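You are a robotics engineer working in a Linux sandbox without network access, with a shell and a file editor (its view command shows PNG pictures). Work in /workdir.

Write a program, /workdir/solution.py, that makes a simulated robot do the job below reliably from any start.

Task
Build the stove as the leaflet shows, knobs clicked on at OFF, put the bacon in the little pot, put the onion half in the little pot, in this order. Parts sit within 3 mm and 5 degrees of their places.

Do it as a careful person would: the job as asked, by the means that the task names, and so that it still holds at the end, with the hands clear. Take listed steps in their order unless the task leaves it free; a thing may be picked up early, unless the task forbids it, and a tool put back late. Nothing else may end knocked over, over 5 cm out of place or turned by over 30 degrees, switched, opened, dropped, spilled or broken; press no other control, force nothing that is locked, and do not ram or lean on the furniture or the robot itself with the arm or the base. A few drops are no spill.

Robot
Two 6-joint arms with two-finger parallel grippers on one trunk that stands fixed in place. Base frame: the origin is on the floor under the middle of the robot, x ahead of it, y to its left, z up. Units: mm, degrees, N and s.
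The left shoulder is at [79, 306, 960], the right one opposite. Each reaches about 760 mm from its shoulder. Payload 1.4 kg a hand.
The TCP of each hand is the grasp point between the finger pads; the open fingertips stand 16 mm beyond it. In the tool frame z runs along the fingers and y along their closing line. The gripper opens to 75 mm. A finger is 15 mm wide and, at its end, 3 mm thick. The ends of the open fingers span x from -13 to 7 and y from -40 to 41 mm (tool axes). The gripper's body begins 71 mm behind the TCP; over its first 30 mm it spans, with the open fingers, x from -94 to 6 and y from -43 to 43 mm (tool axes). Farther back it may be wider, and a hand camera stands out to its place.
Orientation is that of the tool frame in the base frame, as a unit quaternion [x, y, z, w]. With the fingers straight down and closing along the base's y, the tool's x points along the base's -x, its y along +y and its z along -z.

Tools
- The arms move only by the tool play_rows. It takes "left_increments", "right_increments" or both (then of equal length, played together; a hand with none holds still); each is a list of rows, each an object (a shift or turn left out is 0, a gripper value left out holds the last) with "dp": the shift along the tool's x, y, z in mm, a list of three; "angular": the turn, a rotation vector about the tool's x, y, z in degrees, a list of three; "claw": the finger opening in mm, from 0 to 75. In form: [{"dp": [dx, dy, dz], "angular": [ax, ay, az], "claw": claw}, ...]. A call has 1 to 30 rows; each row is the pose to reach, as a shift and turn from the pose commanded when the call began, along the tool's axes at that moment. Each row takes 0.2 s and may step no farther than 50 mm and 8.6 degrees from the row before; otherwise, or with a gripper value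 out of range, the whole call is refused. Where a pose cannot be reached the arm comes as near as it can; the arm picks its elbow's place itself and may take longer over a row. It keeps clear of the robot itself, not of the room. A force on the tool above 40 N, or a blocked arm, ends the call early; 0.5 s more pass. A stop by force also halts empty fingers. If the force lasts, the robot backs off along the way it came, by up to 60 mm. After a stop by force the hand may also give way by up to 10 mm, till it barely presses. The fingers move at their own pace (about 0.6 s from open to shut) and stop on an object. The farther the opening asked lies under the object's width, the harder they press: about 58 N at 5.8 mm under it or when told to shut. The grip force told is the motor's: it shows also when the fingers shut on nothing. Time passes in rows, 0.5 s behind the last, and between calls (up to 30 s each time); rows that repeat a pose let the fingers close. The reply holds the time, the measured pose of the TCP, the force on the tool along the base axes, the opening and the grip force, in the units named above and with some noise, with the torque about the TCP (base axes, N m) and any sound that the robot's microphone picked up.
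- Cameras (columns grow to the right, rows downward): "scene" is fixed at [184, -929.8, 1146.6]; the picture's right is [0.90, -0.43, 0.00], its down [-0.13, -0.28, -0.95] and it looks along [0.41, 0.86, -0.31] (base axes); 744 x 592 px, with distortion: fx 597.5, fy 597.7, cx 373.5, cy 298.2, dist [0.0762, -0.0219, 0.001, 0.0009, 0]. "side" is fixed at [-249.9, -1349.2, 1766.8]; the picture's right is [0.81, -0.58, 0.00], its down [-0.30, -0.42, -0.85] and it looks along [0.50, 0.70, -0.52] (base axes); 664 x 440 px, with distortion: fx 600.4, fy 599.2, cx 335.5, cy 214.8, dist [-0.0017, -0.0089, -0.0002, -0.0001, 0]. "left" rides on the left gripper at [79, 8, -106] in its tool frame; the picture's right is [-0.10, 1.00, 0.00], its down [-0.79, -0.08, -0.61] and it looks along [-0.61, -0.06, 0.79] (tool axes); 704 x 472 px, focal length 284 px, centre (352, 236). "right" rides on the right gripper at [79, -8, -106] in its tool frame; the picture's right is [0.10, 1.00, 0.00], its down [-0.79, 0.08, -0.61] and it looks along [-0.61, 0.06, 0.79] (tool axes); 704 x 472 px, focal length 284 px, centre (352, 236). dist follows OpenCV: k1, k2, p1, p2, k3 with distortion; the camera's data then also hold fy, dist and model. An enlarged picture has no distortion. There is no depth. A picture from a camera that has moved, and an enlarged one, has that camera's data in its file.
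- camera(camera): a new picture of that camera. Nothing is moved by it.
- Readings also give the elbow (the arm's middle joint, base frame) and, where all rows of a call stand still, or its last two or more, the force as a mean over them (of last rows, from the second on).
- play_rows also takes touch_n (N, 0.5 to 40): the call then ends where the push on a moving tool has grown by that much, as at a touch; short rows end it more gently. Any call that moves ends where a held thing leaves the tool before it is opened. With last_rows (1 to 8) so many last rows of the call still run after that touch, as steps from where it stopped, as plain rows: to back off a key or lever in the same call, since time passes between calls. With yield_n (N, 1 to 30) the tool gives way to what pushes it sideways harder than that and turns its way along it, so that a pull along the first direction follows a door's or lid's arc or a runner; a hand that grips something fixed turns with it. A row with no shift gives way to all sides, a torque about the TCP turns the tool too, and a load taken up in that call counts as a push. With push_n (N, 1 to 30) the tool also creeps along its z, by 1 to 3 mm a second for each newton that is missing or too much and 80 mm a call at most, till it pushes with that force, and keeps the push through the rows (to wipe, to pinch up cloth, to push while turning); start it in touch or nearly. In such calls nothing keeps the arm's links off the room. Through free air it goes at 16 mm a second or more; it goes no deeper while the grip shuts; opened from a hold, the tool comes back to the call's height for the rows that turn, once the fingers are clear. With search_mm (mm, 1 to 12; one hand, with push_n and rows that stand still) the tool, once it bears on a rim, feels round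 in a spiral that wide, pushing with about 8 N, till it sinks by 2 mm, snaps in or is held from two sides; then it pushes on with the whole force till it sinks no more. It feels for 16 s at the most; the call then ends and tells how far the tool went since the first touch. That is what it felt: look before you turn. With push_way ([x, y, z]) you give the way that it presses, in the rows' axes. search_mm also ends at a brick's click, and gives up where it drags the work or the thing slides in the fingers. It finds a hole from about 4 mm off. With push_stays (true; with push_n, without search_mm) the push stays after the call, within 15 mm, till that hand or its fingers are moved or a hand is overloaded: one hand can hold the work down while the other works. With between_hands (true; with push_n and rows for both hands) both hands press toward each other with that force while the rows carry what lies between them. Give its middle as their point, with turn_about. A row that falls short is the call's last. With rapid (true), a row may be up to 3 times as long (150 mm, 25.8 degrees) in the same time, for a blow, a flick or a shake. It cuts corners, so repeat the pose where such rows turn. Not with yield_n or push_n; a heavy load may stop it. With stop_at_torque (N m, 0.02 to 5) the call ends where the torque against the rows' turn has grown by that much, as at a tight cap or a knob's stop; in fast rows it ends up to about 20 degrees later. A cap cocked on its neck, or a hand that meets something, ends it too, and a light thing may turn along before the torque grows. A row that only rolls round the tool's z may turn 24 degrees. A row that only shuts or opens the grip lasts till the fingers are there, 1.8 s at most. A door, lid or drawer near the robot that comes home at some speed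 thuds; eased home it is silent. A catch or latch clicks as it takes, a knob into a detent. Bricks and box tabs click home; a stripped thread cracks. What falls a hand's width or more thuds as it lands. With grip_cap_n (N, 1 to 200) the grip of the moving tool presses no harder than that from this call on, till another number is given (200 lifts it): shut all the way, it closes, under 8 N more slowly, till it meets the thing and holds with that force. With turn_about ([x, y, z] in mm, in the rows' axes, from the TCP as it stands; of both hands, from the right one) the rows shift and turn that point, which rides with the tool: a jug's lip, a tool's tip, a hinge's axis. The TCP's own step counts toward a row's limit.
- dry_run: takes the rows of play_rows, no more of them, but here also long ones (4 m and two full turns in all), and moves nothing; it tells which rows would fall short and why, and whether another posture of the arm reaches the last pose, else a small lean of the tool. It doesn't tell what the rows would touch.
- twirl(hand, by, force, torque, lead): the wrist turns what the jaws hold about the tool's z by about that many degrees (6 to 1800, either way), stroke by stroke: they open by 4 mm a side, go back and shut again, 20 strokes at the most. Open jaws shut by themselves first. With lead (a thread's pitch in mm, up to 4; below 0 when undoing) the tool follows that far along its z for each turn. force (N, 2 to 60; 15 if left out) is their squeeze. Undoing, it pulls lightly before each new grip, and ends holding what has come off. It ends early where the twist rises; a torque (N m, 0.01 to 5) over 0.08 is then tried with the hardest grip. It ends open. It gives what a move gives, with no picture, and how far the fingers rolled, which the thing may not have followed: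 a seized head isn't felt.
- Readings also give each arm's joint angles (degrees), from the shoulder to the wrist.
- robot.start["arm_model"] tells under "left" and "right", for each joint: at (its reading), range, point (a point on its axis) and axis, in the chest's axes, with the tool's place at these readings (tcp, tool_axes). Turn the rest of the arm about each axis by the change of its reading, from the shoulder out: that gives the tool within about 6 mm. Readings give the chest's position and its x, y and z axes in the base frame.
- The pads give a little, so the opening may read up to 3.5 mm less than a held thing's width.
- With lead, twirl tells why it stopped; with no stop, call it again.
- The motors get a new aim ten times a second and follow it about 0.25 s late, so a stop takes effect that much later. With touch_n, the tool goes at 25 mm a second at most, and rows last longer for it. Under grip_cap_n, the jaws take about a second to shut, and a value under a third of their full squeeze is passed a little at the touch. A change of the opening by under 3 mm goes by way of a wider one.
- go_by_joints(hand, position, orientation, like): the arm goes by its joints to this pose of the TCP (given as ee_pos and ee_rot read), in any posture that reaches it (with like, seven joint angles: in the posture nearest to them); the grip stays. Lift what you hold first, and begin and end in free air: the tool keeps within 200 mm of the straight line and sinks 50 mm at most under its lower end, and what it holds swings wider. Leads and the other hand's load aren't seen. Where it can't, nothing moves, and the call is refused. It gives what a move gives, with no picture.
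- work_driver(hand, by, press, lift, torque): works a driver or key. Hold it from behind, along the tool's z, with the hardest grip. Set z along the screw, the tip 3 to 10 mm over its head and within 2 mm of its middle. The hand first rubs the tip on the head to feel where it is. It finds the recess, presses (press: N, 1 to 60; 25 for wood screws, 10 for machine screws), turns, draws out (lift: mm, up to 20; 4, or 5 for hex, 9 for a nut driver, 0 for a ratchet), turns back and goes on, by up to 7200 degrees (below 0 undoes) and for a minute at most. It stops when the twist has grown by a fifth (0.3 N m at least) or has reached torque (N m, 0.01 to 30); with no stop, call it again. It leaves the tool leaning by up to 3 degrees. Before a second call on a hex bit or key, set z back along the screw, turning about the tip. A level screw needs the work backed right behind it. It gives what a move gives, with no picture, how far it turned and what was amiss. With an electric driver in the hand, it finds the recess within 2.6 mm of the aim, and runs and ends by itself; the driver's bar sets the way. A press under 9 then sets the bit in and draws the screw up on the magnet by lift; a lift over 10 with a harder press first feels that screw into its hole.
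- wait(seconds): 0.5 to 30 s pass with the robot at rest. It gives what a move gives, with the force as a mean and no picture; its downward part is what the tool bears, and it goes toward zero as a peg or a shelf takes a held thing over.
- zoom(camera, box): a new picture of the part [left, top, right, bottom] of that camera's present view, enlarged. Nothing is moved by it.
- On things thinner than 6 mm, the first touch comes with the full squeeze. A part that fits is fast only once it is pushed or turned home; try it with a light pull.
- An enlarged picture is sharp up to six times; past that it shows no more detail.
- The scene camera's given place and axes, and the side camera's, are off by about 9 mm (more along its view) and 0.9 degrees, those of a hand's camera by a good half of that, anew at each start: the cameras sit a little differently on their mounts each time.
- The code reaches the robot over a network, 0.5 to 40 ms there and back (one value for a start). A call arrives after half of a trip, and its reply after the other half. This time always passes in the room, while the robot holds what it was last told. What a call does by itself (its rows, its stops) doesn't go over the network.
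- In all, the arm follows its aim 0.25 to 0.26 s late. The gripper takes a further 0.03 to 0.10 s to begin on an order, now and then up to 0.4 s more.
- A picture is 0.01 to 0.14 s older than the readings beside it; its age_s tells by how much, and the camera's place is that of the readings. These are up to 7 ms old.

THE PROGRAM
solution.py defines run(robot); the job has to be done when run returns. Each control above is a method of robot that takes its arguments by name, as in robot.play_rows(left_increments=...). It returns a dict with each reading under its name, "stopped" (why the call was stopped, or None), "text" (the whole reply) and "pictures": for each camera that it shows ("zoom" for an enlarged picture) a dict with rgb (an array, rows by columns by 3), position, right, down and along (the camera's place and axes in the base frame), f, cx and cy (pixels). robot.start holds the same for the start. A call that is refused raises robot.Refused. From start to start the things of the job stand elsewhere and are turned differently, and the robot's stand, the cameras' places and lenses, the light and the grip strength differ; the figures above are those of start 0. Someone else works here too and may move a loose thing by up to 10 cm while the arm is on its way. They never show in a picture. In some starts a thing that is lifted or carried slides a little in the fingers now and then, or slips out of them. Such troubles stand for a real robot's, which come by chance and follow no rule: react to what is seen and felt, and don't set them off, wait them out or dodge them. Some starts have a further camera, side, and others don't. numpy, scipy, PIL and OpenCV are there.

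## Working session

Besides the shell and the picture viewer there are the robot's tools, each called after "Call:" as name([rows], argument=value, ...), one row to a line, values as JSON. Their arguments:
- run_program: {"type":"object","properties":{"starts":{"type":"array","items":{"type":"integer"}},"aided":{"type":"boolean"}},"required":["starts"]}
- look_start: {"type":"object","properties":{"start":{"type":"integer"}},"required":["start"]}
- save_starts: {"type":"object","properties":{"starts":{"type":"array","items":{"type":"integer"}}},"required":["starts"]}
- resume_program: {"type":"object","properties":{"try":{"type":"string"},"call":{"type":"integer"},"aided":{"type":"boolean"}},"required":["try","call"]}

Start 0 reads:
clock: 0.0
left_ee_pos: [304.3, 392.3, 981.1]
left_ee_rot: [-0.005, 1.0, 0.001, -0.003]
left_wrist_force: [0.6, 0.1, -0.7]
left_wrist_torque: [0.0, 0.01, 0.02]
left_width: 75.0
left_finger_force: 0.1
left_joint angles: [-17.7, 6.9, 0.0, 97.1, 76.3, 90.2, -17.1]
left_elbow: [110.4, 313.2, 1218.0]
right_ee_pos: [285.6, -271.0, 979.7]
right_ee_rot: [-0.003, 1.0, 0.006, -0.001]
right_wrist_force: [0.1, -0.6, 0.7]
right_wrist_torque: [0.03, 0.03, 0.01]
right_width: 74.9
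right_finger_force: 0.1
right_joint angles: [5.8, -0.1, 0.0, 104.8, 75.4, 89.3, 5.5]
right_elbow: [78.9, -298.3, 1224.5]
chest position: [-0.0, -0.1, 959.9]
chest axes: [[1.0, 0.0, 0.0], [0.0, 1.0, 0.0], [0.0, 0.0, 1.0]]
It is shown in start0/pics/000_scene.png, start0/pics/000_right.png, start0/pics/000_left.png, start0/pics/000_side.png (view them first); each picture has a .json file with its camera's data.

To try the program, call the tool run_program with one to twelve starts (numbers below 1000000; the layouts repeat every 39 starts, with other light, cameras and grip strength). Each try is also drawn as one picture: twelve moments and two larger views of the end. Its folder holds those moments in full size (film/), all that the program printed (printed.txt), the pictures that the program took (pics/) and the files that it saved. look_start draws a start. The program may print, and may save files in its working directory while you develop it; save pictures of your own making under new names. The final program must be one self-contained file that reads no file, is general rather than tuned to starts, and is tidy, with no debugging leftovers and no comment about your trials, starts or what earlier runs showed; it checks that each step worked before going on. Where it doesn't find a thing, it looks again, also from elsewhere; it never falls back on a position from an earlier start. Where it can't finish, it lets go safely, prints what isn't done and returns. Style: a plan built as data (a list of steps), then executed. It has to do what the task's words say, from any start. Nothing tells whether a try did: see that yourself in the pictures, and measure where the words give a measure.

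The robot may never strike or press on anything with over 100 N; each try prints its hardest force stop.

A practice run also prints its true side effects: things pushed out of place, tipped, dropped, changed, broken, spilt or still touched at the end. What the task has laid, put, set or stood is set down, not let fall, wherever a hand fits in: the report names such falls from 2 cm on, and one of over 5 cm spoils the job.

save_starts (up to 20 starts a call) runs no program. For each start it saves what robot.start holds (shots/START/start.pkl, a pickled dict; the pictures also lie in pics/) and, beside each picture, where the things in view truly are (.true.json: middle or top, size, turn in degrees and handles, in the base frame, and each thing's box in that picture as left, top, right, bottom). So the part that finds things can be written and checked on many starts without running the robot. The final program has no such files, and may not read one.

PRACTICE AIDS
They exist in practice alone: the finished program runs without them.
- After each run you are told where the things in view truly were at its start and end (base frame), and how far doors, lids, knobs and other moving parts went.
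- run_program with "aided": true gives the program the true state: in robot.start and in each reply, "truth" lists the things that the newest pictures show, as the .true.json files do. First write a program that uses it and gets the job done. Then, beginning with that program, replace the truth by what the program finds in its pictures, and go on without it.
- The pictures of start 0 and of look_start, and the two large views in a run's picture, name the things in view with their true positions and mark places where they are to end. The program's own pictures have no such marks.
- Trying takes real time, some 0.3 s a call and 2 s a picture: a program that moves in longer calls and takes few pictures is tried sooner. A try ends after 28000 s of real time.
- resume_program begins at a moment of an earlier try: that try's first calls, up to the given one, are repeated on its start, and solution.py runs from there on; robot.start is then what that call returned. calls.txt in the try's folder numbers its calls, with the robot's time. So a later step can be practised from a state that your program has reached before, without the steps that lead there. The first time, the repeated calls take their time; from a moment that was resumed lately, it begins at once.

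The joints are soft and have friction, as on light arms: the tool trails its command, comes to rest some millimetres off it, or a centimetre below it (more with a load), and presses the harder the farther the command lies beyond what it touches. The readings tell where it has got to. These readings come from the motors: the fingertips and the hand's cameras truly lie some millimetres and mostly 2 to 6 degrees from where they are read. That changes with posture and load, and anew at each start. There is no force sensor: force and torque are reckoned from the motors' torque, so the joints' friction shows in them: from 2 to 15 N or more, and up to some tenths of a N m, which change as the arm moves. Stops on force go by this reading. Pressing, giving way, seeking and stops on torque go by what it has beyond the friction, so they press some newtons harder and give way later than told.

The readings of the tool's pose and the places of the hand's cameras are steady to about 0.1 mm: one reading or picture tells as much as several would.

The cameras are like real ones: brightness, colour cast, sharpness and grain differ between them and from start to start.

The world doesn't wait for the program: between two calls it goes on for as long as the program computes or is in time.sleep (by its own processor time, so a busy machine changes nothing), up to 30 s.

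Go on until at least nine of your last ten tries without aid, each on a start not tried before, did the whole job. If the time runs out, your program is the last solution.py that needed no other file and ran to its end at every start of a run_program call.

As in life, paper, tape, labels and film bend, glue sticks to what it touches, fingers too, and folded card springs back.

```bash
cd /workdir; ls -laR . | head -50; for f in start0/pics/*.json; do echo $f; cat $f; echo; done; nproc; free -g; python3 -V; pip list 2>/dev/null | head -80
```

```text
.:
total 16
drwxr-xr-x  4 agent agent 4096 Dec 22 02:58 .
drwxr-xr-x 22 root  root  4096 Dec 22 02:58 ..
drwxr-xr-x  2 agent agent 4096 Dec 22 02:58 pics
drwxr-xr-x  3 agent agent 4096 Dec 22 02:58 start0

./pics:
total 8
drwxr-xr-x 2 agent agent 4096 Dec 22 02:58 .
drwxr-xr-x 4 agent agent 4096 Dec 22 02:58 ..

./start0:
total 12
drwxr-xr-x 3 agent agent 4096 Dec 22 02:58 .
drwxr-xr-x 4 agent agent 4096 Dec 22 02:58 ..
drwxr-xr-x 2 agent agent 4096 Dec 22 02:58 pics

./start0/pics:
total 1708
drwxr-xr-x 2 agent agent   4096 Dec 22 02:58 .
drwxr-xr-x 3 agent agent   4096 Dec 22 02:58 ..
-rw-r--r-- 1 agent agent    193 Jan  1  1970 000_left.json
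-rw-r--r-- 1 agent agent 419002 Jan  1  1970 000_left.png
-rw-r--r-- 1 agent agent    196 Jan  1  1970 000_right.json
-rw-r--r-- 1 agent agent 391312 Jan  1  1970 000_right.png
-rw-r--r-- 1 agent agent    274 Jan  1  1970 000_scene.json
-rw-r--r-- 1 agent agent 527795 Jan  1  1970 000_scene.png
-rw-r--r-- 1 agent agent    278 Jan  1  1970 000_side.json
-rw-r--r-- 1 agent agent 379214 Jan  1  1970 000_side.png
start0/pics/000_left.json
{"position": [224.5, 399.1, 1087.7], "right": [0.086, 0.9963, 0.0012], "down": [0.7909, -0.069, 0.608], "along": [0.6058, -0.0514, -0.794], "f": 283.8, "cx": 352.0, "cy": 236.0, "age_s": 0.021}
start0/pics/000_right.json
{"position": [206.7, -281.0, 1086.2], "right": [-0.1029, 0.9946, 0.012], "down": [0.7878, 0.0742, 0.6115], "along": [0.6073, 0.0724, -0.7911], "f": 283.8, "cx": 352.0, "cy": 236.0, "age_s": 0.046}
start0/pics/000_scene.json
{"position": [184.0, -929.8, 1146.6], "right": [0.9036, -0.4284, 0.0], "down": [-0.1333, -0.2811, -0.9504], "along": [0.4071, 0.8588, -0.3111], "f": 597.5, "cx": 373.5, "cy": 298.2, "fy": 597.7, "dist": [0.0762, -0.0219, 0.001, 0.0009, 0], "model": "radial", "age_s": 0.046}
start0/pics/000_side.json
{"position": [-249.9, -1349.2, 1766.8], "right": [0.8146, -0.58, 0.0], "down": [-0.3017, -0.4237, -0.8541], "along": [0.4954, 0.6958, -0.5201], "f": 600.4, "cx": 335.5, "cy": 214.8, "fy": 599.2, "dist": [-0.0017, -0.0089, -0.0002, -0.0001, 0], "model": "radial", "age_s": 0.034}
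2
               total        used        free      shared  buff/cache   available
Mem:               3           0           3           0           0           3
Swap:              0           0           0
Python 3.13.15
```

View /workdir/start0/pics/000_scene.png

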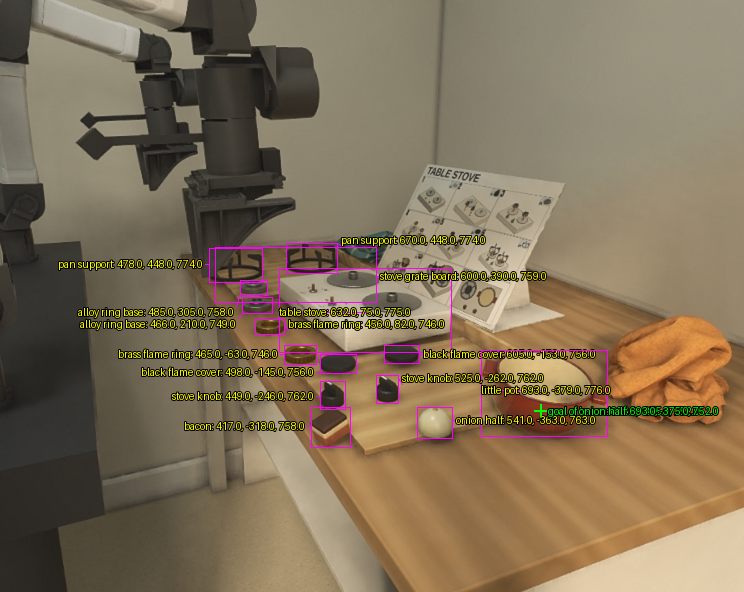

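View /workdir/start0/pics/000_right.png

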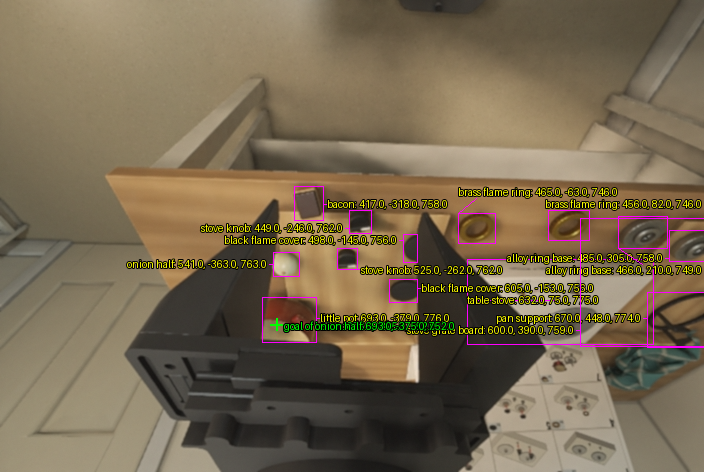

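View /workdir/start0/pics/000_left.png

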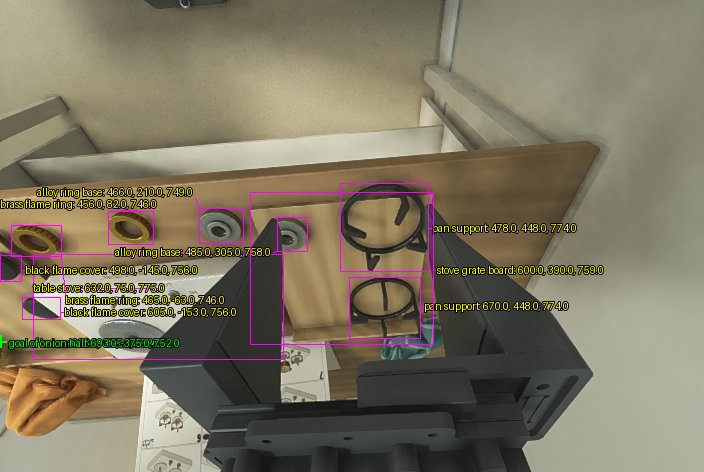

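View /workdir/start0/pics/000_side.png

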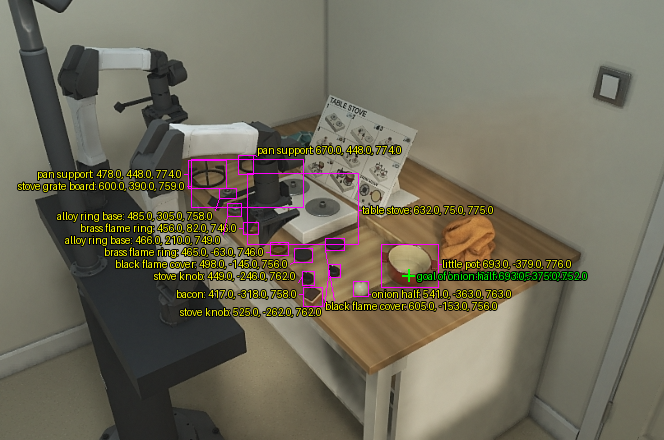

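Call:
save_starts(starts=[0,1,2,3,4,5,6,7,8,9,10,11,12,13,14,15,16,17,18,19])

```text
shots/0: start.pkl, pics/000_scene.true.json, pics/000_right.true.json, pics/000_left.true.json, pics/000_side.true.json
shots/1: start.pkl, pics/000_scene.true.json, pics/000_right.true.json, pics/000_left.true.json, pics/000_side.true.json
shots/2: start.pkl, pics/000_scene.true.json, pics/000_right.true.json, pics/000_left.true.json, pics/000_side.true.json
shots/3: start.pkl, pics/000_scene.true.json, pics/000_right.true.json, pics/000_left.true.json, pics/000_side.true.json
shots/4: start.pkl, pics/000_scene.true.json, pics/000_right.true.json, pics/000_left.true.json, pics/000_side.true.json
shots/5: start.pkl, pics/000_scene.true.json, pics/000_right.true.json, pics/000_left.true.json, pics/000_side.true.json
shots/6: start.pkl, pics/000_scene.true.json, pics/000_right.true.json, pics/000_left.true.json, pics/000_side.true.json
shots/7: start.pkl, pics/000_scene.true.json, pics/000_right.true.json, pics/000_left.true.json, pics/000_side.true.json
shots/8: start.pkl, pics/000_scene.true.json, pics/000_right.true.json, pics/000_left.true.json, pics/000_side.true.json
shots/9: start.pkl, pics/000_scene.true.json, pics/000_right.true.json, pics/000_left.true.json, pics/000_side.true.json
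shots/10: start.pkl, pics/000_scene.true.json, pics/000_right.true.json, pics/000_left.true.json, pics/000_side.true.json
shots/11: start.pkl, pics/000_scene.true.json, pics/000_right.true.json, pics/000_left.true.json, pics/000_side.true.json
shots/12: start.pkl, pics/000_scene.true.json, pics/000_right.true.json, pics/000_left.true.json, pics/000_side.true.json
shots/13: start.pkl, pics/000_scene.true.json, pics/000_right.true.json, pics/000_left.true.json, pics/000_side.true.json
shots/14: start.pkl, pics/000_scene.true.json, pics/000_right.true.json, pics/000_left.true.json, pics/000_side.true.json
shots/15: start.pkl, pics/000_scene.true.json, pics/000_right.true.json, pics/000_left.true.json, pics/000_side.true.json
shots/16: start.pkl, pics/000_scene.true.json, pics/000_right.true.json, pics/000_left.true.json, pics/000_side.true.json
shots/17: start.pkl, pics/000_scene.true.json, pics/000_right.true.json, pics/000_left.true.json, pics/000_side.true.json
shots/18: start.pkl, pics/000_scene.true.json, pics/000_right.true.json, pics/000_left.true.json, pics/000_side.true.json
shots/19: start.pkl, pics/000_scene.true.json, pics/000_right.true.json, pics/000_left.true.json, pics/000_side.true.json
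```

```bash
cd /workdir; ls shots shots/0 shots/0/pics; cat shots/0/pics/*scene.true.json; python3 -c "
import pickle
d=pickle.load(open('shots/0/start.pkl','rb'))
for k,v in d.items():
    if k=='pictures':
        for c,p in v.items(): print(c,{a:(b.shape if hasattr(b,'shape') else b) for a,b in p.items()})
    else: print(k,v)
import cv2,scipy,numpy,PIL
print(cv2.__version__,scipy.__version__,numpy.__version__,PIL.__version__)
"; python3 -c "help('modules')" 2>/dev/null | head -80; which gcc g++ cc clang
```

```text
shots:
0
1
10
11
12
13
14
15
16
17
18
19
2
3
4
5
6
7
8
9

shots/0:
pics
start.pkl

shots/0/pics:
000_left.json
000_left.png
000_left.true.json
000_right.json
000_right.png
000_right.true.json
000_scene.json
000_scene.png
000_scene.true.json
000_side.json
000_side.png
000_side.true.json
{"time_s": 0.0, "things": [{"name": "table stove", "centre": [632.0, 75.0, 775.0], "size": [330.0, 210.0, 71.0], "yaw": -88.0, "tilt": 0, "foot_top_z": [740.0, 811.0], "box": [279, 268, 451, 352]}, {"name": "alloy ring base", "centre": [485.0, 305.0, 758.0], "size": [57.0, 57.0, 18.0], "yaw": -90.0, "tilt": 0, "foot_top_z": [749.0, 767.0], "box": [240, 280, 267, 294]}, {"name": "brass flame ring", "centre": [456.0, 82.0, 746.0], "size": [51.0, 51.0, 12.0], "yaw": -32.0, "tilt": 0, "foot_top_z": [740.0, 752.0], "box": [255, 319, 284, 334]}, {"name": "black flame cover", "centre": [498.0, -145.0, 756.0], "size": [56.0, 56.0, 14.0], "yaw": 89.0, "tilt": 0, "foot_top_z": [749.0, 763.0], "box": [320, 354, 356, 373]}, {"name": "pan support", "centre": [478.0, 448.0, 774.0], "size": [125.0, 125.0, 50.0], "yaw": -69.0, "tilt": 0, "foot_top_z": [749.0, 799.0], "box": [209, 248, 262, 282]}, {"name": "alloy ring base", "centre": [466.0, 210.0, 749.0], "size": [57.0, 57.0, 18.0], "yaw":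 96.0, "tilt": 0, "foot_top_z": [740.0, 758.0], "box": [242, 297, 272, 313]}, {"name": "brass flame ring", "centre": [465.0, -63.0, 746.0], "size": [51.0, 51.0, 12.0], "yaw": 143.0, "tilt": 0, "foot_top_z": [740.0, 752.0], "box": [284, 345, 316, 364]}, {"name": "black flame cover", "centre": [605.0, -153.0, 756.0], "size": [56.0, 56.0, 14.0], "yaw": 65.0, "tilt": 0, "foot_top_z": [749.0, 763.0], "box": [384, 345, 419, 363]}, {"name": "pan support", "centre": [670.0, 448.0, 774.0], "size": [125.0, 125.0, 50.0], "yaw": -45.0, "tilt": 0, "foot_top_z": [749.0, 799.0], "box": [286, 243, 337, 273]}, {"name": "little pot", "centre": [693.0, -379.0, 776.0], "size": [156.0, 122.0, 56.0], "yaw": 139.0, "tilt": 10, "foot_top_z": [731.0, 821.0], "box": [481, 350, 607, 436]}, {"name": "stove knob", "centre": [449.0, -246.0, 762.0], "size": [32.0, 32.0, 27.0], "yaw": 13.0, "tilt": 0, "foot_top_z": [749.0, 776.0], "box": [320, 381, 345, 409]}, {"name": "stove knob", "centre": [525.0, -262.0, 762.0], "size": [32.0, 32.0, 27.0], "yaw": 9.0, "tilt": 0, "foot_top_z": [749.0, 776.0], "box": [376, 375, 398, 403]}, {"name": "bacon", "centre": [417.0, -318.0, 758.0], "size": [38.0, 30.0, 27.0], "yaw": 14.0, "tilt": 14, "foot_top_z": [740.0, 776.0], "box": [311, 407, 350, 447]}, {"name": "little pot", "top": [693.0, -375.0, 752.0], "size": [80.0, 80.0], "yaw": -41.0}, {"name": "onion half", "centre": [541.0, -363.0, 763.0], "size": [44.0, 44.0, 28.0], "yaw": -166.0, "tilt": 0, "foot_top_z": [749.0, 777.0], "box": [417, 407, 452, 438]}, {"name": "stove grate board", "centre": [600.0, 390.0, 759.0], "size": [260.0, 320.0, 39.0], "yaw": -90.0, "tilt": 0, "foot_top_z": [740.0, 779.0], "box": [215, 247, 376, 302]}]}stopped None
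text clock: 0.0
left_ee_pos: [304.3, 392.3, 981.1]
left_ee_rot: [-0.005, 1.0, 0.001, -0.003]
left_wrist_force: [0.6, 0.1, -0.7]
left_wrist_torque: [0.0, 0.01, 0.02]
left_width: 75.0
left_finger_force: 0.1
left_joint angles: [-17.7, 6.9, 0.0, 97.1, 76.3, 90.2, -17.1]
left_elbow: [110.4, 313.2, 1218.0]
right_ee_pos: [285.6, -271.0, 979.7]
right_ee_rot: [-0.003, 1.0, 0.006, -0.001]
right_wrist_force: [0.1, -0.6, 0.7]
right_wrist_torque: [0.03, 0.03, 0.01]
right_width: 74.9
right_finger_force: 0.1
right_joint angles: [5.8, -0.1, 0.0, 104.8, 75.4, 89.3, 5.5]
right_elbow: [78.9, -298.3, 1224.5]
chest position: [-0.0, -0.1, 959.9]
chest axes: [[1.0, 0.0, 0.0], [0.0, 1.0, 0.0], [0.0, 0.0, 1.0]]
clock 0.0
left_ee_pos [304.3, 392.3, 981.1]
left_ee_rot [-0.005, 1.0, 0.001, -0.003]
left_wrist_force [0.6, 0.1, -0.7]
left_wrist_torque [0.0, 0.01, 0.02]
left_width 75.0
left_finger_force 0.1
left_joint angles [-17.7, 6.9, 0.0, 97.1, 76.3, 90.2, -17.1]
left_elbow [110.4, 313.2, 1218.0]
right_ee_pos [285.6, -271.0, 979.7]
right_ee_rot [-0.003, 1.0, 0.006, -0.001]
right_wrist_force [0.1, -0.6, 0.7]
right_wrist_torque [0.03, 0.03, 0.01]
right_width 74.9
right_finger_force 0.1
right_joint angles [5.8, -0.1, 0.0, 104.8, 75.4, 89.3, 5.5]
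right_elbow [78.9, -298.3, 1224.5]
chest position [-0.0, -0.1, 959.9]
chest axes [[1.0, 0.0, 0.0], [0.0, 1.0, 0.0], [0.0, 0.0, 1.0]]
scene {'position': (3,), 'right': (3,), 'down': (3,), 'along': (3,), 'f': 597.5, 'cx': 373.5, 'cy': 298.2, 'fy': 597.7, 'dist': (5,), 'model': 'radial', 'age_s': 0.046, 'rgb': (592, 744, 3)}
right {'position': (3,), 'right': (3,), 'down': (3,), 'along': (3,), 'f': 283.8, 'cx': 352.0, 'cy': 236.0, 'age_s': 0.046, 'rgb': (472, 704, 3)}
left {'position': (3,), 'right': (3,), 'down': (3,), 'along': (3,), 'f': 283.8, 'cx': 352.0, 'cy': 236.0, 'age_s': 0.021, 'rgb': (472, 704, 3)}
side {'position': (3,), 'right': (3,), 'down': (3,), 'along': (3,), 'f': 600.4, 'cx': 335.5, 'cy': 214.8, 'fy': 599.2, 'dist': (5,), 'model': 'radial', 'age_s': 0.034, 'rgb': (440, 664, 3)}
arm_model {'left': {'at': [-17.74, 6.93, 0.0, 97.07, 76.31, 90.17, -17.15], 'range': [[-148.0, 173.0], [-88.0, 118.0], [0.0, 0.0], [2.0, 175.0], [-88.0, 88.0], [2.0, 178.0], [-118.0, 118.0]], 'point': [[60.0, 300.0, -40.9], [79.1, 306.1, 0.0], [79.1, 306.1, 0.0], [109.4, 315.8, 262.1], [349.6, 392.7, 261.0], [386.9, 404.6, 186.8], [349.0, 392.6, 151.7]], 'axis': [[0.0, 0.0, -1.0], [-0.3048, 0.9524, 0.0], [0.0, 0.0, 0.0], [-0.3048, 0.9524, 0.0], [-0.3048, 0.9524, 0.0], [0.9524, 0.3048, -0.0053], [0.006, -0.0012, 1.0]], 'slides': [False, False, False, False, False, False, False], 'tcp': [304.3, 392.3, 21.0], 'tool_axes': [[-0.9999, -0.0104, 0.006], [-0.0104, 0.9999, 0.0013], [-0.006, 0.0012, -1.0]]}, 'right': {'at': [5.77, -0.14, 0.0, 104.84, 75.38, 89.34, 5.52], 'range': [[-148.0, 173.0], [-88.0, 118.0], [0.0, 0.0], [2.0, 175.0], [-88.0, 88.0], [2.0, 178.0], [-118.0, 118.0]], 'point': [[60.0, -300.0, -40.9], [79.9, -298.0, 0.0], [79.9, -298.0, 0.0], [79.3, -298.0, 264.0], [330.2, -272.7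, 259.9], [369.4, -268.7, 185.8], [330.0, -272.3, 150.6]], 'axis': [[0.0, 0.0, 1.0], [-0.1005, 0.9949, 0.0], [0.0, 0.0, 0.0], [-0.1005, 0.9949, 0.0], [-0.1005, 0.9949, 0.0], [-0.9949, -0.1005, 0.0015], [-0.0026, 0.0113, -0.9999]], 'slides': [False, False, False, False, False, False, False], 'tcp': [285.7, -271.0, 19.7], 'tool_axes': [[-1.0, -0.0044, 0.0026], [-0.0044, 0.9999, 0.0114], [-0.0026, 0.0113, -0.9999]]}}
4.12.0 1.16.1 2.3.5 12.3.0

Please wait a moment while I gather a list of all available modules...

OpenGL              _stat               fcntl               readline
PIL                 _statistics         filecmp             reprlib
__future__          _string             fileinput           resource
__hello__           _strptime           fnmatch             rlcompleter
__phello__          _struct             fractions           robot_link
_abc                _suggestions        fsspec              runpy
_aix_support        _symtable           ftplib              sched
_android_support    _sysconfig          functools           scipy
_apple_support      _sysconfigdata__linux_x86_64-linux-gnu gc                  secrets
_ast                _testbuffer         genericpath         select
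_asyncio            _testcapi           getopt              selectors
_bisect             _testclinic         getpass             shelve
_blake2             _testclinic_limited gettext             shlex
_bz2                _testexternalinspection glfw                shutil
_codecs             _testimportmultiple glob                signal
_codecs_cn          _testinternalcapi   graphlib            site
_codecs_hk          _testlimitedcapi    grp                 smtplib
_codecs_iso2022     _testmultiphase     gzip                socket
_codecs_jp          _testsinglephase    hashlib             socketserver
_codecs_kr          _thread             heapq               sqlite3
_codecs_tw          _threading_local    hmac                sre_compile
_collections        _tokenize           html                sre_constants
_collections_abc    _tracemalloc        http                sre_parse
_colorize           _typing             idlelib             ssl
_compat_pickle      _uuid               imaplib             stat
_compression        _warnings           importlib           statistics
_contextvars        _weakref            importlib_resources string
_csv                _weakrefset         inspect             stringprep
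_ctypes             _xxtestfuzz         io                  struct
_ctypes_test        _zoneinfo           ipaddress           subprocess
_curses             abc                 itertools           symtable
_curses_panel       absl                json                sys
_datetime           antigravity         keyword             sysconfig
_dbm                argparse            linecache           syslog
_decimal            array               locale              tabnanny
_elementtree        ast                 logging             tarfile
_functools          asyncio             lzma                tempfile
_gdbm               atexit              mailbox             termios
_hashlib            base64              marshal             test
_heapq              bdb                 math                textwrap
_imp                binascii            mimetypes           this
_interpchannels     bisect              mmap                threading
_interpqueues       builtins            modulefinder        time
_interpreters       bz2                 mujoco              timeit
_io                 cProfile            multiprocessing     tkinter
_ios_support        calendar            netrc               token
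_json               cmath               ntpath              tokenize
_locale             cmd                 nturl2path          tomllib
_lsprof             code                numbers             trace
_lzma               codecs              numpy               traceback
_markupbase         codeop              opcode              tracemalloc
_md5                collections         operator            tty
_multibytecodec     colorsys            optparse            turtle
_multiprocessing    compileall          os                  turtledemo
_opcode             concurrent          pathlib             types
_opcode_metadata    configparser        pdb                 typing
_operator           contextlib          pickle              typing_extensions
_osx_support        contextvars         pickletools         unicodedata
_pickle             copy                pkgutil             unittest
_posixshmem         copyreg             platform            urllib
_posixsubprocess    csv                 plistlib            uuid
_py_abc             ctypes              poplib              venv
_pydatetime         curses              posix               warnings
_pydecimal          cv2                 posixpath           wave
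_pyio               dataclasses         pprint              weakref
_pylong             datetime            profile             webbrowser
_pyrepl             dbm                 pstats              wsgiref
_queue              decimal             pty                 xml
_random             difflib             pwd                 xmlrpc
_sha1               dis                 py_compile          xxlimited
_sha2               doctest             pyclbr              xxlimited_35
_sha3               email               pydoc               xxsubtype
_signal             encodings           pydoc_data          zipapp
_sitebuiltins       ensurepip           pyexpat             zipfile
_socket             enum                queue               zipimport
_sqlite3            errno               quopri              zipp
_sre                etils               random              zlibwhich: no gcc in (/usr/local/sbin:/usr/local/bin:/usr/sbin:/usr/bin:/sbin:/bin)
which: no g++ in (/usr/local/sbin:/usr/local/bin:/usr/sbin:/usr/bin:/sbin:/bin)
which: no cc in (/usr/local/sbin:/usr/local/bin:/usr/sbin:/usr/bin:/sbin:/bin)
which: no clang in (/usr/local/sbin:/usr/local/bin:/usr/sbin:/usr/bin:/sbin:/bin)
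```

```bash
cd /workdir; mkdir -p tools view; cat > tools/mont.py <<'E'
import sys,cv2,numpy as np
def mont(files,out,cols=2,scale=1.0,labels=None):
    ims=[cv2.imread(f) if isinstance(f,str) else f for f in files]
    ims=[cv2.resize(i,None,fx=scale,fy=scale,interpolation=cv2.INTER_AREA if scale<1 else cv2.INTER_CUBIC) for i in ims]
    h=max(i.shape[0] for i in ims);w=max(i.shape[1] for i in ims)
    rows=(len(ims)+cols-1)//cols
    M=np.zeros((rows*h,cols*w,3),np.uint8)
    for k,i in enumerate(ims):
        r,c=divmod(k,cols);M[r*h:r*h+i.shape[0],c*w:c*w+i.shape[1]]=i
        l=labels[k] if labels else (files[k][-28:] if isinstance(files[k],str) else str(k))
        cv2.putText(M,l,(c*w+3,r*h+14),0,0.45,(0,255,255),1)
    cv2.imwrite(out,M)
if __name__=='__main__':
    mont(sys.argv[4:],sys.argv[1],int(sys.argv[2]),float(sys.argv[3]))
E
python3 tools/mont.py view/a.png 3 0.85 shots/{0,1,2,3,4,5}/pics/000_scene.png
python3 - <<'E'
import json,glob
for s in range(20):
    T={}
    for f in glob.glob(f'shots/{s}/pics/*.true.json'):
        for t in json.load(open(f))['things']:
            if 'centre' in t: T[(t['name'],tuple(t['centre']))]=t
    print('==',s)
    if s<5:
      for k,t in sorted(T.items()): print('  ',t['name'],t['centre'],t['size'],t['yaw'],t['tilt'],t['foot_top_z'], {a:b for a,b in t.items() if a not in('name','centre','size','yaw','tilt','foot_top_z','box')})
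E
```

```text
== 0
   alloy ring base [466.0, 210.0, 749.0] [57.0, 57.0, 18.0] 96.0 0 [740.0, 758.0] {}
   alloy ring base [485.0, 305.0, 758.0] [57.0, 57.0, 18.0] -90.0 0 [749.0, 767.0] {}
   bacon [417.0, -318.0, 758.0] [38.0, 30.0, 27.0] 14.0 14 [740.0, 776.0] {}
   black flame cover [498.0, -145.0, 756.0] [56.0, 56.0, 14.0] 89.0 0 [749.0, 763.0] {}
   black flame cover [605.0, -153.0, 756.0] [56.0, 56.0, 14.0] 65.0 0 [749.0, 763.0] {}
   brass flame ring [456.0, 82.0, 746.0] [51.0, 51.0, 12.0] -32.0 0 [740.0, 752.0] {}
   brass flame ring [465.0, -63.0, 746.0] [51.0, 51.0, 12.0] 143.0 0 [740.0, 752.0] {}
   little pot [693.0, -379.0, 776.0] [156.0, 122.0, 56.0] 139.0 10 [731.0, 821.0] {}
   onion half [541.0, -363.0, 763.0] [44.0, 44.0, 28.0] -166.0 0 [749.0, 777.0] {}
   pan support [478.0, 448.0, 774.0] [125.0, 125.0, 50.0] -69.0 0 [749.0, 799.0] {}
   pan support [670.0, 448.0, 774.0] [125.0, 125.0, 50.0] -45.0 0 [749.0, 799.0] {}
   stove grate board [600.0, 390.0, 759.0] [260.0, 320.0, 39.0] -90.0 0 [740.0, 779.0] {}
   stove knob [449.0, -246.0, 762.0] [32.0, 32.0, 27.0] 13.0 0 [749.0, 776.0] {}
   stove knob [525.0, -262.0, 762.0] [32.0, 32.0, 27.0] 9.0 0 [749.0, 776.0] {}
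   table stove [632.0, 75.0, 775.0] [330.0, 210.0, 71.0] -88.0 0 [740.0, 811.0] {}
== 1
   alloy ring base [326.0, 353.0, 755.0] [57.0, 57.0, 18.0] -108.0 13 [738.0, 772.0] {}
   alloy ring base [373.0, 138.0, 749.0] [57.0, 57.0, 18.0] -172.0 0 [740.0, 758.0] {}
   bacon [351.0, -269.0, 762.0] [38.0, 30.0, 27.0] 69.0 0 [749.0, 776.0] {}
   black flame cover [562.0, -98.0, 756.0] [56.0, 56.0, 14.0] -90.0 0 [749.0, 763.0] {}
   black flame cover [616.0, -178.0, 756.0] [56.0, 56.0, 14.0] 180.0 0 [749.0, 763.0] {}
   brass flame ring [360.0, 16.0, 746.0] [51.0, 51.0, 12.0] 4.0 0 [740.0, 752.0] {}
   brass flame ring [580.0, 355.0, 755.0] [51.0, 51.0, 12.0] -90.0 0 [749.0, 761.0] {}
   little pot [573.0, -289.0, 777.0] [156.0, 122.0, 56.0] -2.0 0 [749.0, 805.0] {}
   onion half [441.0, -330.0, 760.0] [44.0, 44.0, 28.0] 92.0 20 [739.0, 781.0] {}
   pan support [364.0, 513.0, 774.0] [125.0, 125.0, 50.0] 49.0 0 [749.0, 799.0] {}
   pan support [552.0, 474.0, 774.0] [125.0, 125.0, 50.0] 176.0 0 [749.0, 799.0] {}
   stove grate board [500.0, 440.0, 759.0] [260.0, 320.0, 39.0] -90.0 0 [740.0, 779.0] {}
   stove knob [318.0, -197.0, 753.0] [32.0, 32.0, 27.0] -144.0 0 [740.0, 767.0] {}
   stove knob [482.0, -164.0, 762.0] [32.0, 32.0, 27.0] -78.0 0 [749.0, 776.0] {}
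   table stove [535.0, 125.0, 775.0] [330.0, 210.0, 71.0] -90.0 0 [740.0, 811.0] {}
== 2
   alloy ring base [285.0, 405.0, 758.0] [57.0, 57.0, 18.0] -90.0 0 [749.0, 767.0] {}
   alloy ring base [377.0, 405.0, 758.0] [57.0, 57.0, 18.0] -90.0 0 [749.0, 767.0] {}
   bacon [258.0, -317.0, 753.0] [38.0, 30.0, 27.0] -105.0 0 [740.0, 767.0] {}
   black flame cover [235.0, -198.0, 755.0] [56.0, 56.0, 14.0] -121.0 27 [731.0, 778.0] {}
   black flame cover [462.0, -48.0, 756.0] [56.0, 56.0, 14.0] -90.0 0 [749.0, 763.0] {}
   brass flame ring [237.0, 158.0, 746.0] [51.0, 51.0, 12.0] -59.0 0 [740.0, 752.0] {}
   brass flame ring [513.0, 398.0, 755.0] [51.0, 51.0, 12.0] -46.0 0 [749.0, 761.0] {}
   little pot [468.0, -188.0, 777.0] [156.0, 122.0, 56.0] -90.0 0 [749.0, 805.0] {}
   onion half [350.0, -266.0, 763.0] [44.0, 44.0, 28.0] -143.0 0 [749.0, 777.0] {}
   pan support [282.0, 549.0, 774.0] [125.0, 125.0, 50.0] -175.0 0 [749.0, 799.0] {}
   pan support [470.0, 548.0, 774.0] [125.0, 125.0, 50.0] -45.0 0 [749.0, 799.0] {}
   stove grate board [400.0, 490.0, 759.0] [260.0, 320.0, 39.0] -90.0 0 [740.0, 779.0] {}
   stove knob [232.0, -117.0, 760.0] [32.0, 32.0, 27.0] 58.0 32 [736.0, 783.0] {}
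   stove knob [343.0, -128.0, 762.0] [32.0, 32.0, 27.0] -90.0 0 [749.0, 776.0] {}
   table stove [418.0, 173.0, 775.0] [330.0, 210.0, 71.0] 93.0 0 [740.0, 811.0] {}
== 3
   alloy ring base [352.0, 441.0, 754.0] [57.0, 57.0, 18.0] 79.0 10 [739.0, 769.0] {}
   alloy ring base [473.0, 512.0, 758.0] [57.0, 57.0, 18.0] -89.0 0 [749.0, 767.0] {}
   bacon [333.0, -75.0, 761.0] [38.0, 30.0, 27.0] 158.0 20 [740.0, 781.0] {}
   black flame cover [436.0, 14.0, 756.0] [56.0, 56.0, 14.0] 19.0 0 [749.0, 763.0] {}
   black flame cover [609.0, 60.0, 756.0] [56.0, 56.0, 14.0] -96.0 0 [749.0, 763.0] {}
   brass flame ring [323.0, 92.0, 751.0] [51.0, 51.0, 12.0] -51.0 12 [738.0, 764.0] {}
   brass flame ring [576.0, 514.0, 755.0] [51.0, 51.0, 12.0] -89.0 0 [749.0, 761.0] {}
   little pot [568.0, -88.0, 777.0] [156.0, 122.0, 56.0] -90.0 0 [749.0, 805.0] {}
   little pot board [500.0, -40.0, 759.0] [260.0, 320.0, 39.0] -90.0 0 [740.0, 779.0] {}
   onion half [427.0, -129.0, 763.0] [44.0, 44.0, 28.0] -155.0 0 [749.0, 777.0] {}
   pan support [405.0, 654.0, 774.0] [125.0, 125.0, 50.0] -44.0 0 [749.0, 799.0] {}
   pan support [576.0, 630.0, 774.0] [125.0, 125.0, 50.0] -91.0 0 [749.0, 799.0] {}
   stove knob [329.0, -11.0, 759.0] [32.0, 32.0, 27.0] -173.0 24 [739.0, 778.0] {}
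   stove knob [460.0, -57.0, 762.0] [32.0, 32.0, 27.0] -121.0 0 [749.0, 776.0] {}
   table stove [520.0, 276.0, 775.0] [330.0, 210.0, 71.0] -89.0 0 [740.0, 811.0] {}
== 4
   alloy ring base [393.0, 469.0, 758.0] [57.0, 57.0, 18.0] -14.0 0 [749.0, 767.0] {}
   alloy ring base [563.0, 458.0, 758.0] [57.0, 57.0, 18.0] 13.0 0 [749.0, 767.0] {}
   bacon [404.0, -131.0, 762.0] [38.0, 30.0, 27.0] -46.0 0 [749.0, 776.0] {}
   black flame cover [388.0, 185.0, 747.0] [56.0, 56.0, 14.0] -81.0 0 [740.0, 755.0] {}
   black flame cover [480.0, -83.0, 756.0] [56.0, 56.0, 14.0] 69.0 0 [749.0, 763.0] {}
   brass flame ring [404.0, 46.0, 753.0] [51.0, 51.0, 12.0] -20.0 15 [737.0, 768.0] {}
   brass flame ring [422.0, 309.0, 746.0] [51.0, 51.0, 12.0] -59.0 0 [740.0, 752.0] {}
   little pot [622.0, -199.0, 777.0] [156.0, 122.0, 56.0] 11.0 0 [749.0, 805.0] {}
   little pot board [550.0, -90.0, 759.0] [260.0, 320.0, 39.0] -90.0 0 [740.0, 779.0] {}
   onion half [498.0, -165.0, 763.0] [44.0, 44.0, 28.0] -90.0 0 [749.0, 777.0] {}
   pan support [401.0, 626.0, 774.0] [125.0, 125.0, 50.0] -135.0 0 [749.0, 799.0] {}
   pan support [612.0, 620.0, 774.0] [125.0, 125.0, 50.0] -45.0 0 [749.0, 799.0] {}
   stove knob [365.0, -28.0, 753.0] [32.0, 32.0, 27.0] 102.0 0 [740.0, 767.0] {}
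   stove knob [545.0, 26.0, 762.0] [32.0, 32.0, 27.0] -149.0 0 [749.0, 776.0] {}
   table stove [585.0, 225.0, 775.0] [330.0, 210.0, 71.0] -90.0 0 [740.0, 811.0] {}
== 5
== 6
== 7
== 8
== 9
== 10
== 11
== 12
== 13
== 14
== 15
== 16
== 17
== 18
== 19
```

View /workdir/view/a.png

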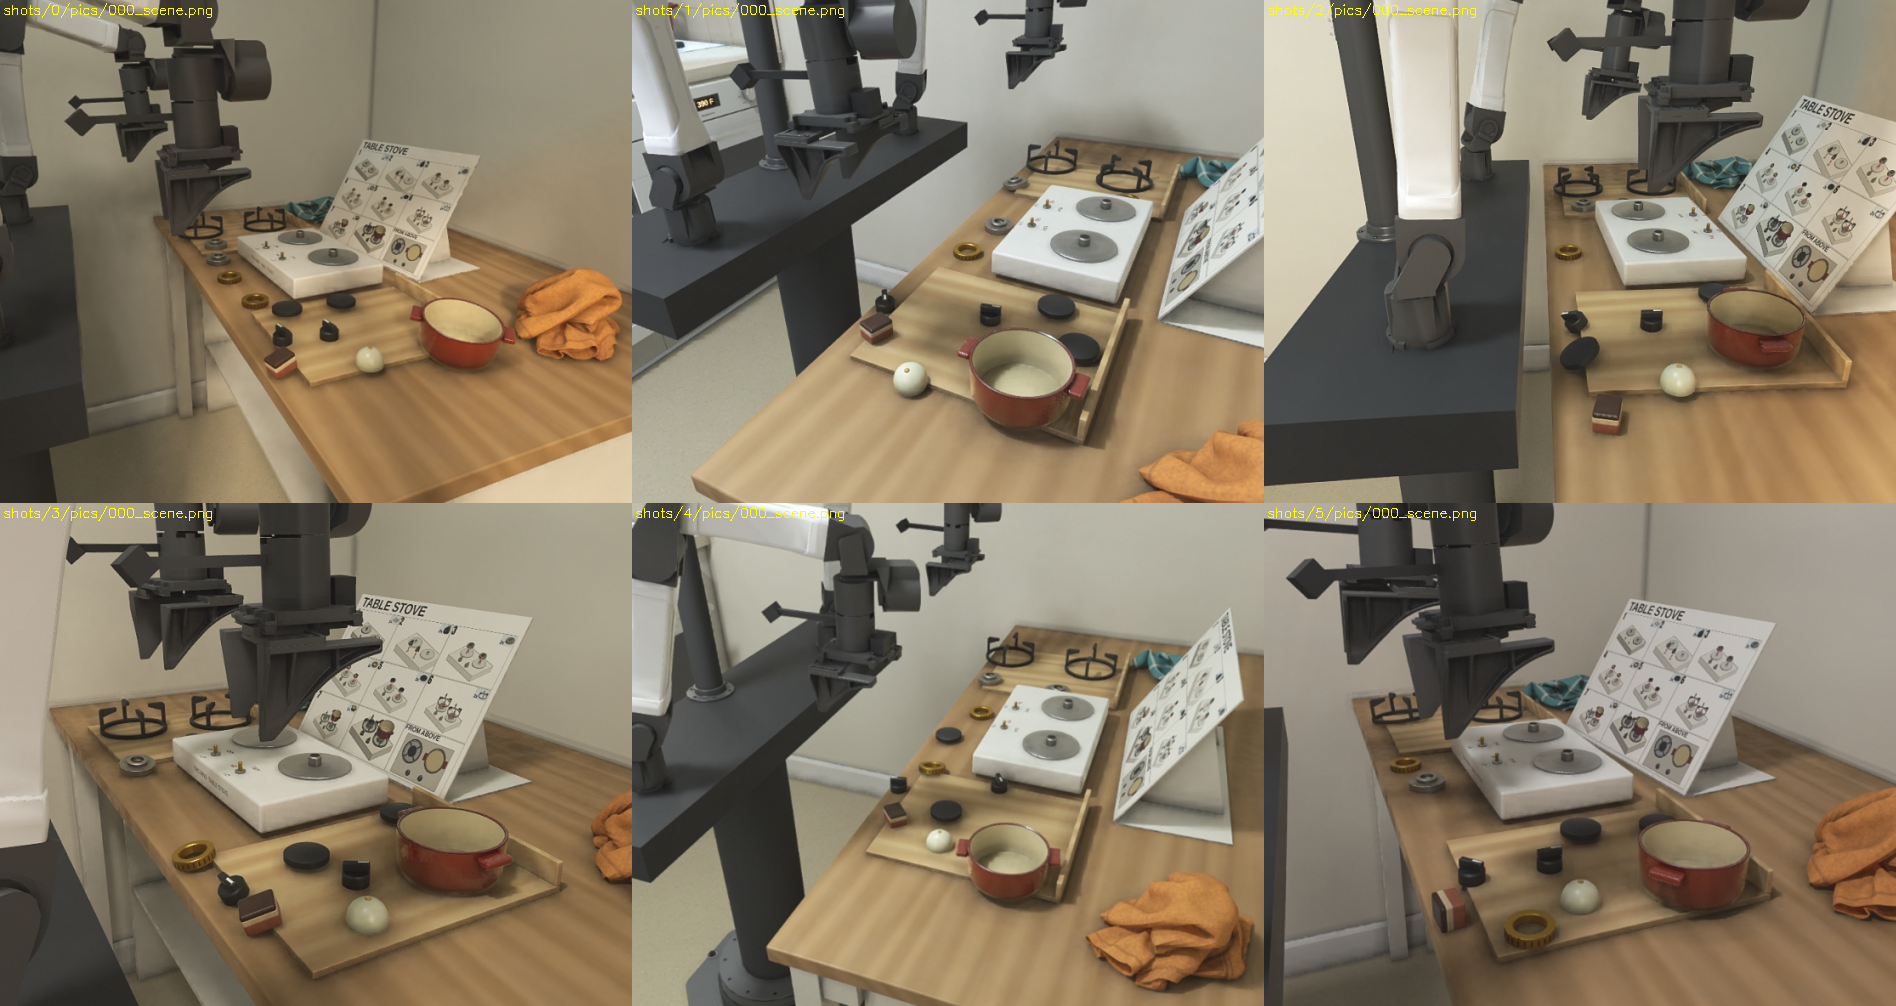

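```bash
cd /workdir; python3 tools/mont.py view/a.png 3 0.85 shots/{6,7,8,9,10,11}/pics/000_scene.png;python3 tools/mont.py view/b.png 4 0.66 shots/{12,13,14,15,16,17,18,19}/pics/000_scene.png
cat > tools/lay.py <<'E'
import json,glob,sys
def things(s):
    T={}
    for f in glob.glob(f'/workdir/shots/{s}/pics/*.true.json'):
        for t in json.load(open(f))['things']:
            if 'centre' in t: T[(t['name'],tuple(t['centre']))]=t
    return [t for k,t in sorted(T.items())]
if __name__=='__main__':
  sh={'alloy ring base':'A','bacon':'bac','black flame cover':'C','brass flame ring':'R','little pot':'pot','onion half':'oni','pan support':'P','stove knob':'K','table stove':'STOVE'}
  for s in range(int(sys.argv[1]),int(sys.argv[2])):
    print(s,' '.join(f"{sh[t['name']]}({t['centre'][0]:.0f},{t['centre'][1]:.0f},{t['centre'][2]:.0f}{'|y%d'%t['yaw'] if t['name'] in('table stove','little pot') else ''}{'|T%d'%t['tilt'] if t['tilt'] else ''})" for t in things(s) if t['name'] in sh))
E
python3 tools/lay.py 0 20
cat > solution.py <<'E'
import numpy as np
def run(robot):
    print([k for k in robot.start])
    print(robot.start.get('truth'))
    r=robot.zoom(camera='scene',box=[420,160,570,280])
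    print(r['text'])
    r=robot.zoom(camera='scene',box=[370,230,530,340])
    r=robot.zoom(camera='scene',box=[270,250,460,360])
E
```

```text
0 A(466,210,749) A(485,305,758) bac(417,-318,758|T14) C(498,-145,756) C(605,-153,756) R(456,82,746) R(465,-63,746) pot(693,-379,776|y139|T10) oni(541,-363,763) P(478,448,774) P(670,448,774) K(449,-246,762) K(525,-262,762) STOVE(632,75,775|y-88)
1 A(326,353,755|T13) A(373,138,749) bac(351,-269,762) C(562,-98,756) C(616,-178,756) R(360,16,746) R(580,355,755) pot(573,-289,777|y-2) oni(441,-330,760|T20) P(364,513,774) P(552,474,774) K(318,-197,753) K(482,-164,762) STOVE(535,125,775|y-90)
2 A(285,405,758) A(377,405,758) bac(258,-317,753) C(235,-198,755|T27) C(462,-48,756) R(237,158,746) R(513,398,755) pot(468,-188,777|y-90) oni(350,-266,763) P(282,549,774) P(470,548,774) K(232,-117,760|T32) K(343,-128,762) STOVE(418,173,775|y93)
3 A(352,441,754|T10) A(473,512,758) bac(333,-75,761|T20) C(436,14,756) C(609,60,756) R(323,92,751|T12) R(576,514,755) pot(568,-88,777|y-90) oni(427,-129,763) P(405,654,774) P(576,630,774) K(329,-11,759|T24) K(460,-57,762) STOVE(520,276,775|y-89)
4 A(393,469,758) A(563,458,758) bac(404,-131,762) C(388,185,747) C(480,-83,756) R(404,46,753|T15) R(422,309,746) pot(622,-199,777|y11) oni(498,-165,763) P(401,626,774) P(612,620,774) K(365,-28,753) K(545,26,762) STOVE(585,225,775|y-90)
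5 A(360,299,749) A(564,508,758) bac(314,-93,755|T90) C(517,29,756) C(622,2,756) R(341,398,746) R(382,-158,755) pot(583,-139,777|y-145) oni(450,-127,763) P(378,702,772|T7) P(570,648,774) K(353,-33,762) K(447,-40,762) STOVE(535,275,775|y-90)
6 A(404,451,758) A(464,363,758) bac(375,-297,759|T14) C(416,-35,749|T6) C(556,-386,747) R(401,89,746) R(413,199,746) pot(627,-240,777|y-109) oni(408,-204,763) P(418,571,771|T6) P(612,589,772|T7) K(365,-121,753) K(510,-132,762) STOVE(585,125,775|y-90)
7 A(378,336,758) A(477,355,758) bac(366,-354,753) C(375,195,747) C(514,-110,756) R(361,-139,755) R(605,336,755) pot(588,-263,777|y-71) oni(403,-260,763) P(374,492,774) P(548,491,774) K(326,-217,758|T21) K(443,-178,762) STOVE(535,125,775|y-90)
8 A(385,355,758) A(477,355,758) bac(344,-232,762) C(356,-374,747) C(391,-105,756) R(358,-5,746) R(580,355,755) pot(568,-238,777|y-90) oni(451,-297,763) P(384,570,772|T6) P(570,498,774) K(324,-86,753) K(443,-178,762) STOVE(500,169,775|y174)
9 A(289,219,749) A(335,355,758) bac(342,-247,762) C(320,55,747) C(573,-109,756) R(271,-97,746) R(512,338,755) pot(540,-246,777|y-89) oni(417,-249,763) P(326,568,771|T6) P(520,498,774) K(251,-255,753) K(410,-100,762) STOVE(485,125,775|y-90)
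10 A(266,314,749) A(268,434,758) bac(275,-137,762) C(260,171,747) C(502,-3,756) R(260,28,755) R(527,451,755) pot(463,-231,776|y-158|T9) oni(330,-274,754) P(264,588,774) P(418,617,774) K(275,-78,762) K(370,-67,762) STOVE(446,223,775|y-90)
11 A(228,430,749) A(264,307,749) bac(263,-188,758|T21) C(261,149,747) C(461,30,756) R(282,52,755) R(391,495,755) pot(481,-139,777|y-166) oni(348,-115,763) P(283,681,774) P(470,648,774) K(247,-49,762) K(343,-28,762) STOVE(435,275,775|y-90)
12 A(266,207,749) A(305,441,758) bac(222,-203,753) C(258,-65,756) C(370,-98,756) R(273,78,746) R(514,337,755) pot(468,-238,777|y-90) oni(353,-318,763) P(277,570,771|T6) P(441,516,774) K(258,-147,762) K(343,-178,762) STOVE(435,125,775|y-90)
13 A(293,335,758) A(309,-1,749) bac(318,-367,762) C(368,-164,756) C(512,-148,756) R(285,-112,752|T14) R(405,302,755) pot(528,-380,776|y-65|T10) oni(390,-346,763) P(309,520,771|T5) P(503,525,773|T8) K(268,-290,753) K(413,-237,762) STOVE(470,79,775|y89)
14 A(360,185,749) A(366,278,749) bac(377,-225,762) C(362,53,747) C(470,-98,756) R(377,-161,755) R(589,332,755) pot(568,-238,777|y-90) oni(448,-265,763) P(412,498,774) P(583,543,774) K(295,-82,753) K(443,-178,762) STOVE(535,125,775|y-90)
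15 A(353,511,758) A(427,455,758) bac(299,-148,762) C(302,146,747) C(551,2,756) R(314,303,746) R(572,437,755) pot(518,-138,777|y-90) oni(401,-100,763) P(354,630,774) P(520,696,771|T6) K(273,44,753) K(413,-12,762) STOVE(485,225,775|y-90)
16 A(265,76,749) A(335,356,758) bac(278,-248,762) C(265,-379,747) C(391,-150,756) R(259,184,746) R(522,-102,755) pot(486,-295,777|y39) oni(348,-265,763) P(289,511,774) P(447,514,774) K(219,-217,753) K(324,-160,762) STOVE(435,125,775|y-90)
17 A(240,287,749) A(320,489,758) bac(278,-165,762) C(404,9,756) C(492,-4,756) R(241,-234,751|T12) R(418,441,755) pot(468,-138,777|y-90) oni(343,-197,763) P(284,657,772|T7) P(470,598,774) K(220,-99,753) K(361,-110,762) STOVE(443,224,775|y-89)
18 A(294,446,758) A(312,239,749) bac(312,-193,762) C(313,127,747) C(548,14,756) R(332,2,755) R(489,429,755) pot(540,-162,777|y106) oni(305,-286,754) P(324,623,774) P(501,629,774) K(267,-77,753) K(408,-96,762) STOVE(485,225,775|y-90)
19 A(266,269,749) A(279,424,758) bac(315,-235,759|T15) C(267,39,756) C(494,10,756) R(270,159,746) R(449,440,755) pot(468,-138,777|y-90) oni(364,-165,763) P(280,668,772|T6) P(470,598,774) K(286,-122,762) K(364,-47,762) STOVE(435,225,775|y-90)
```

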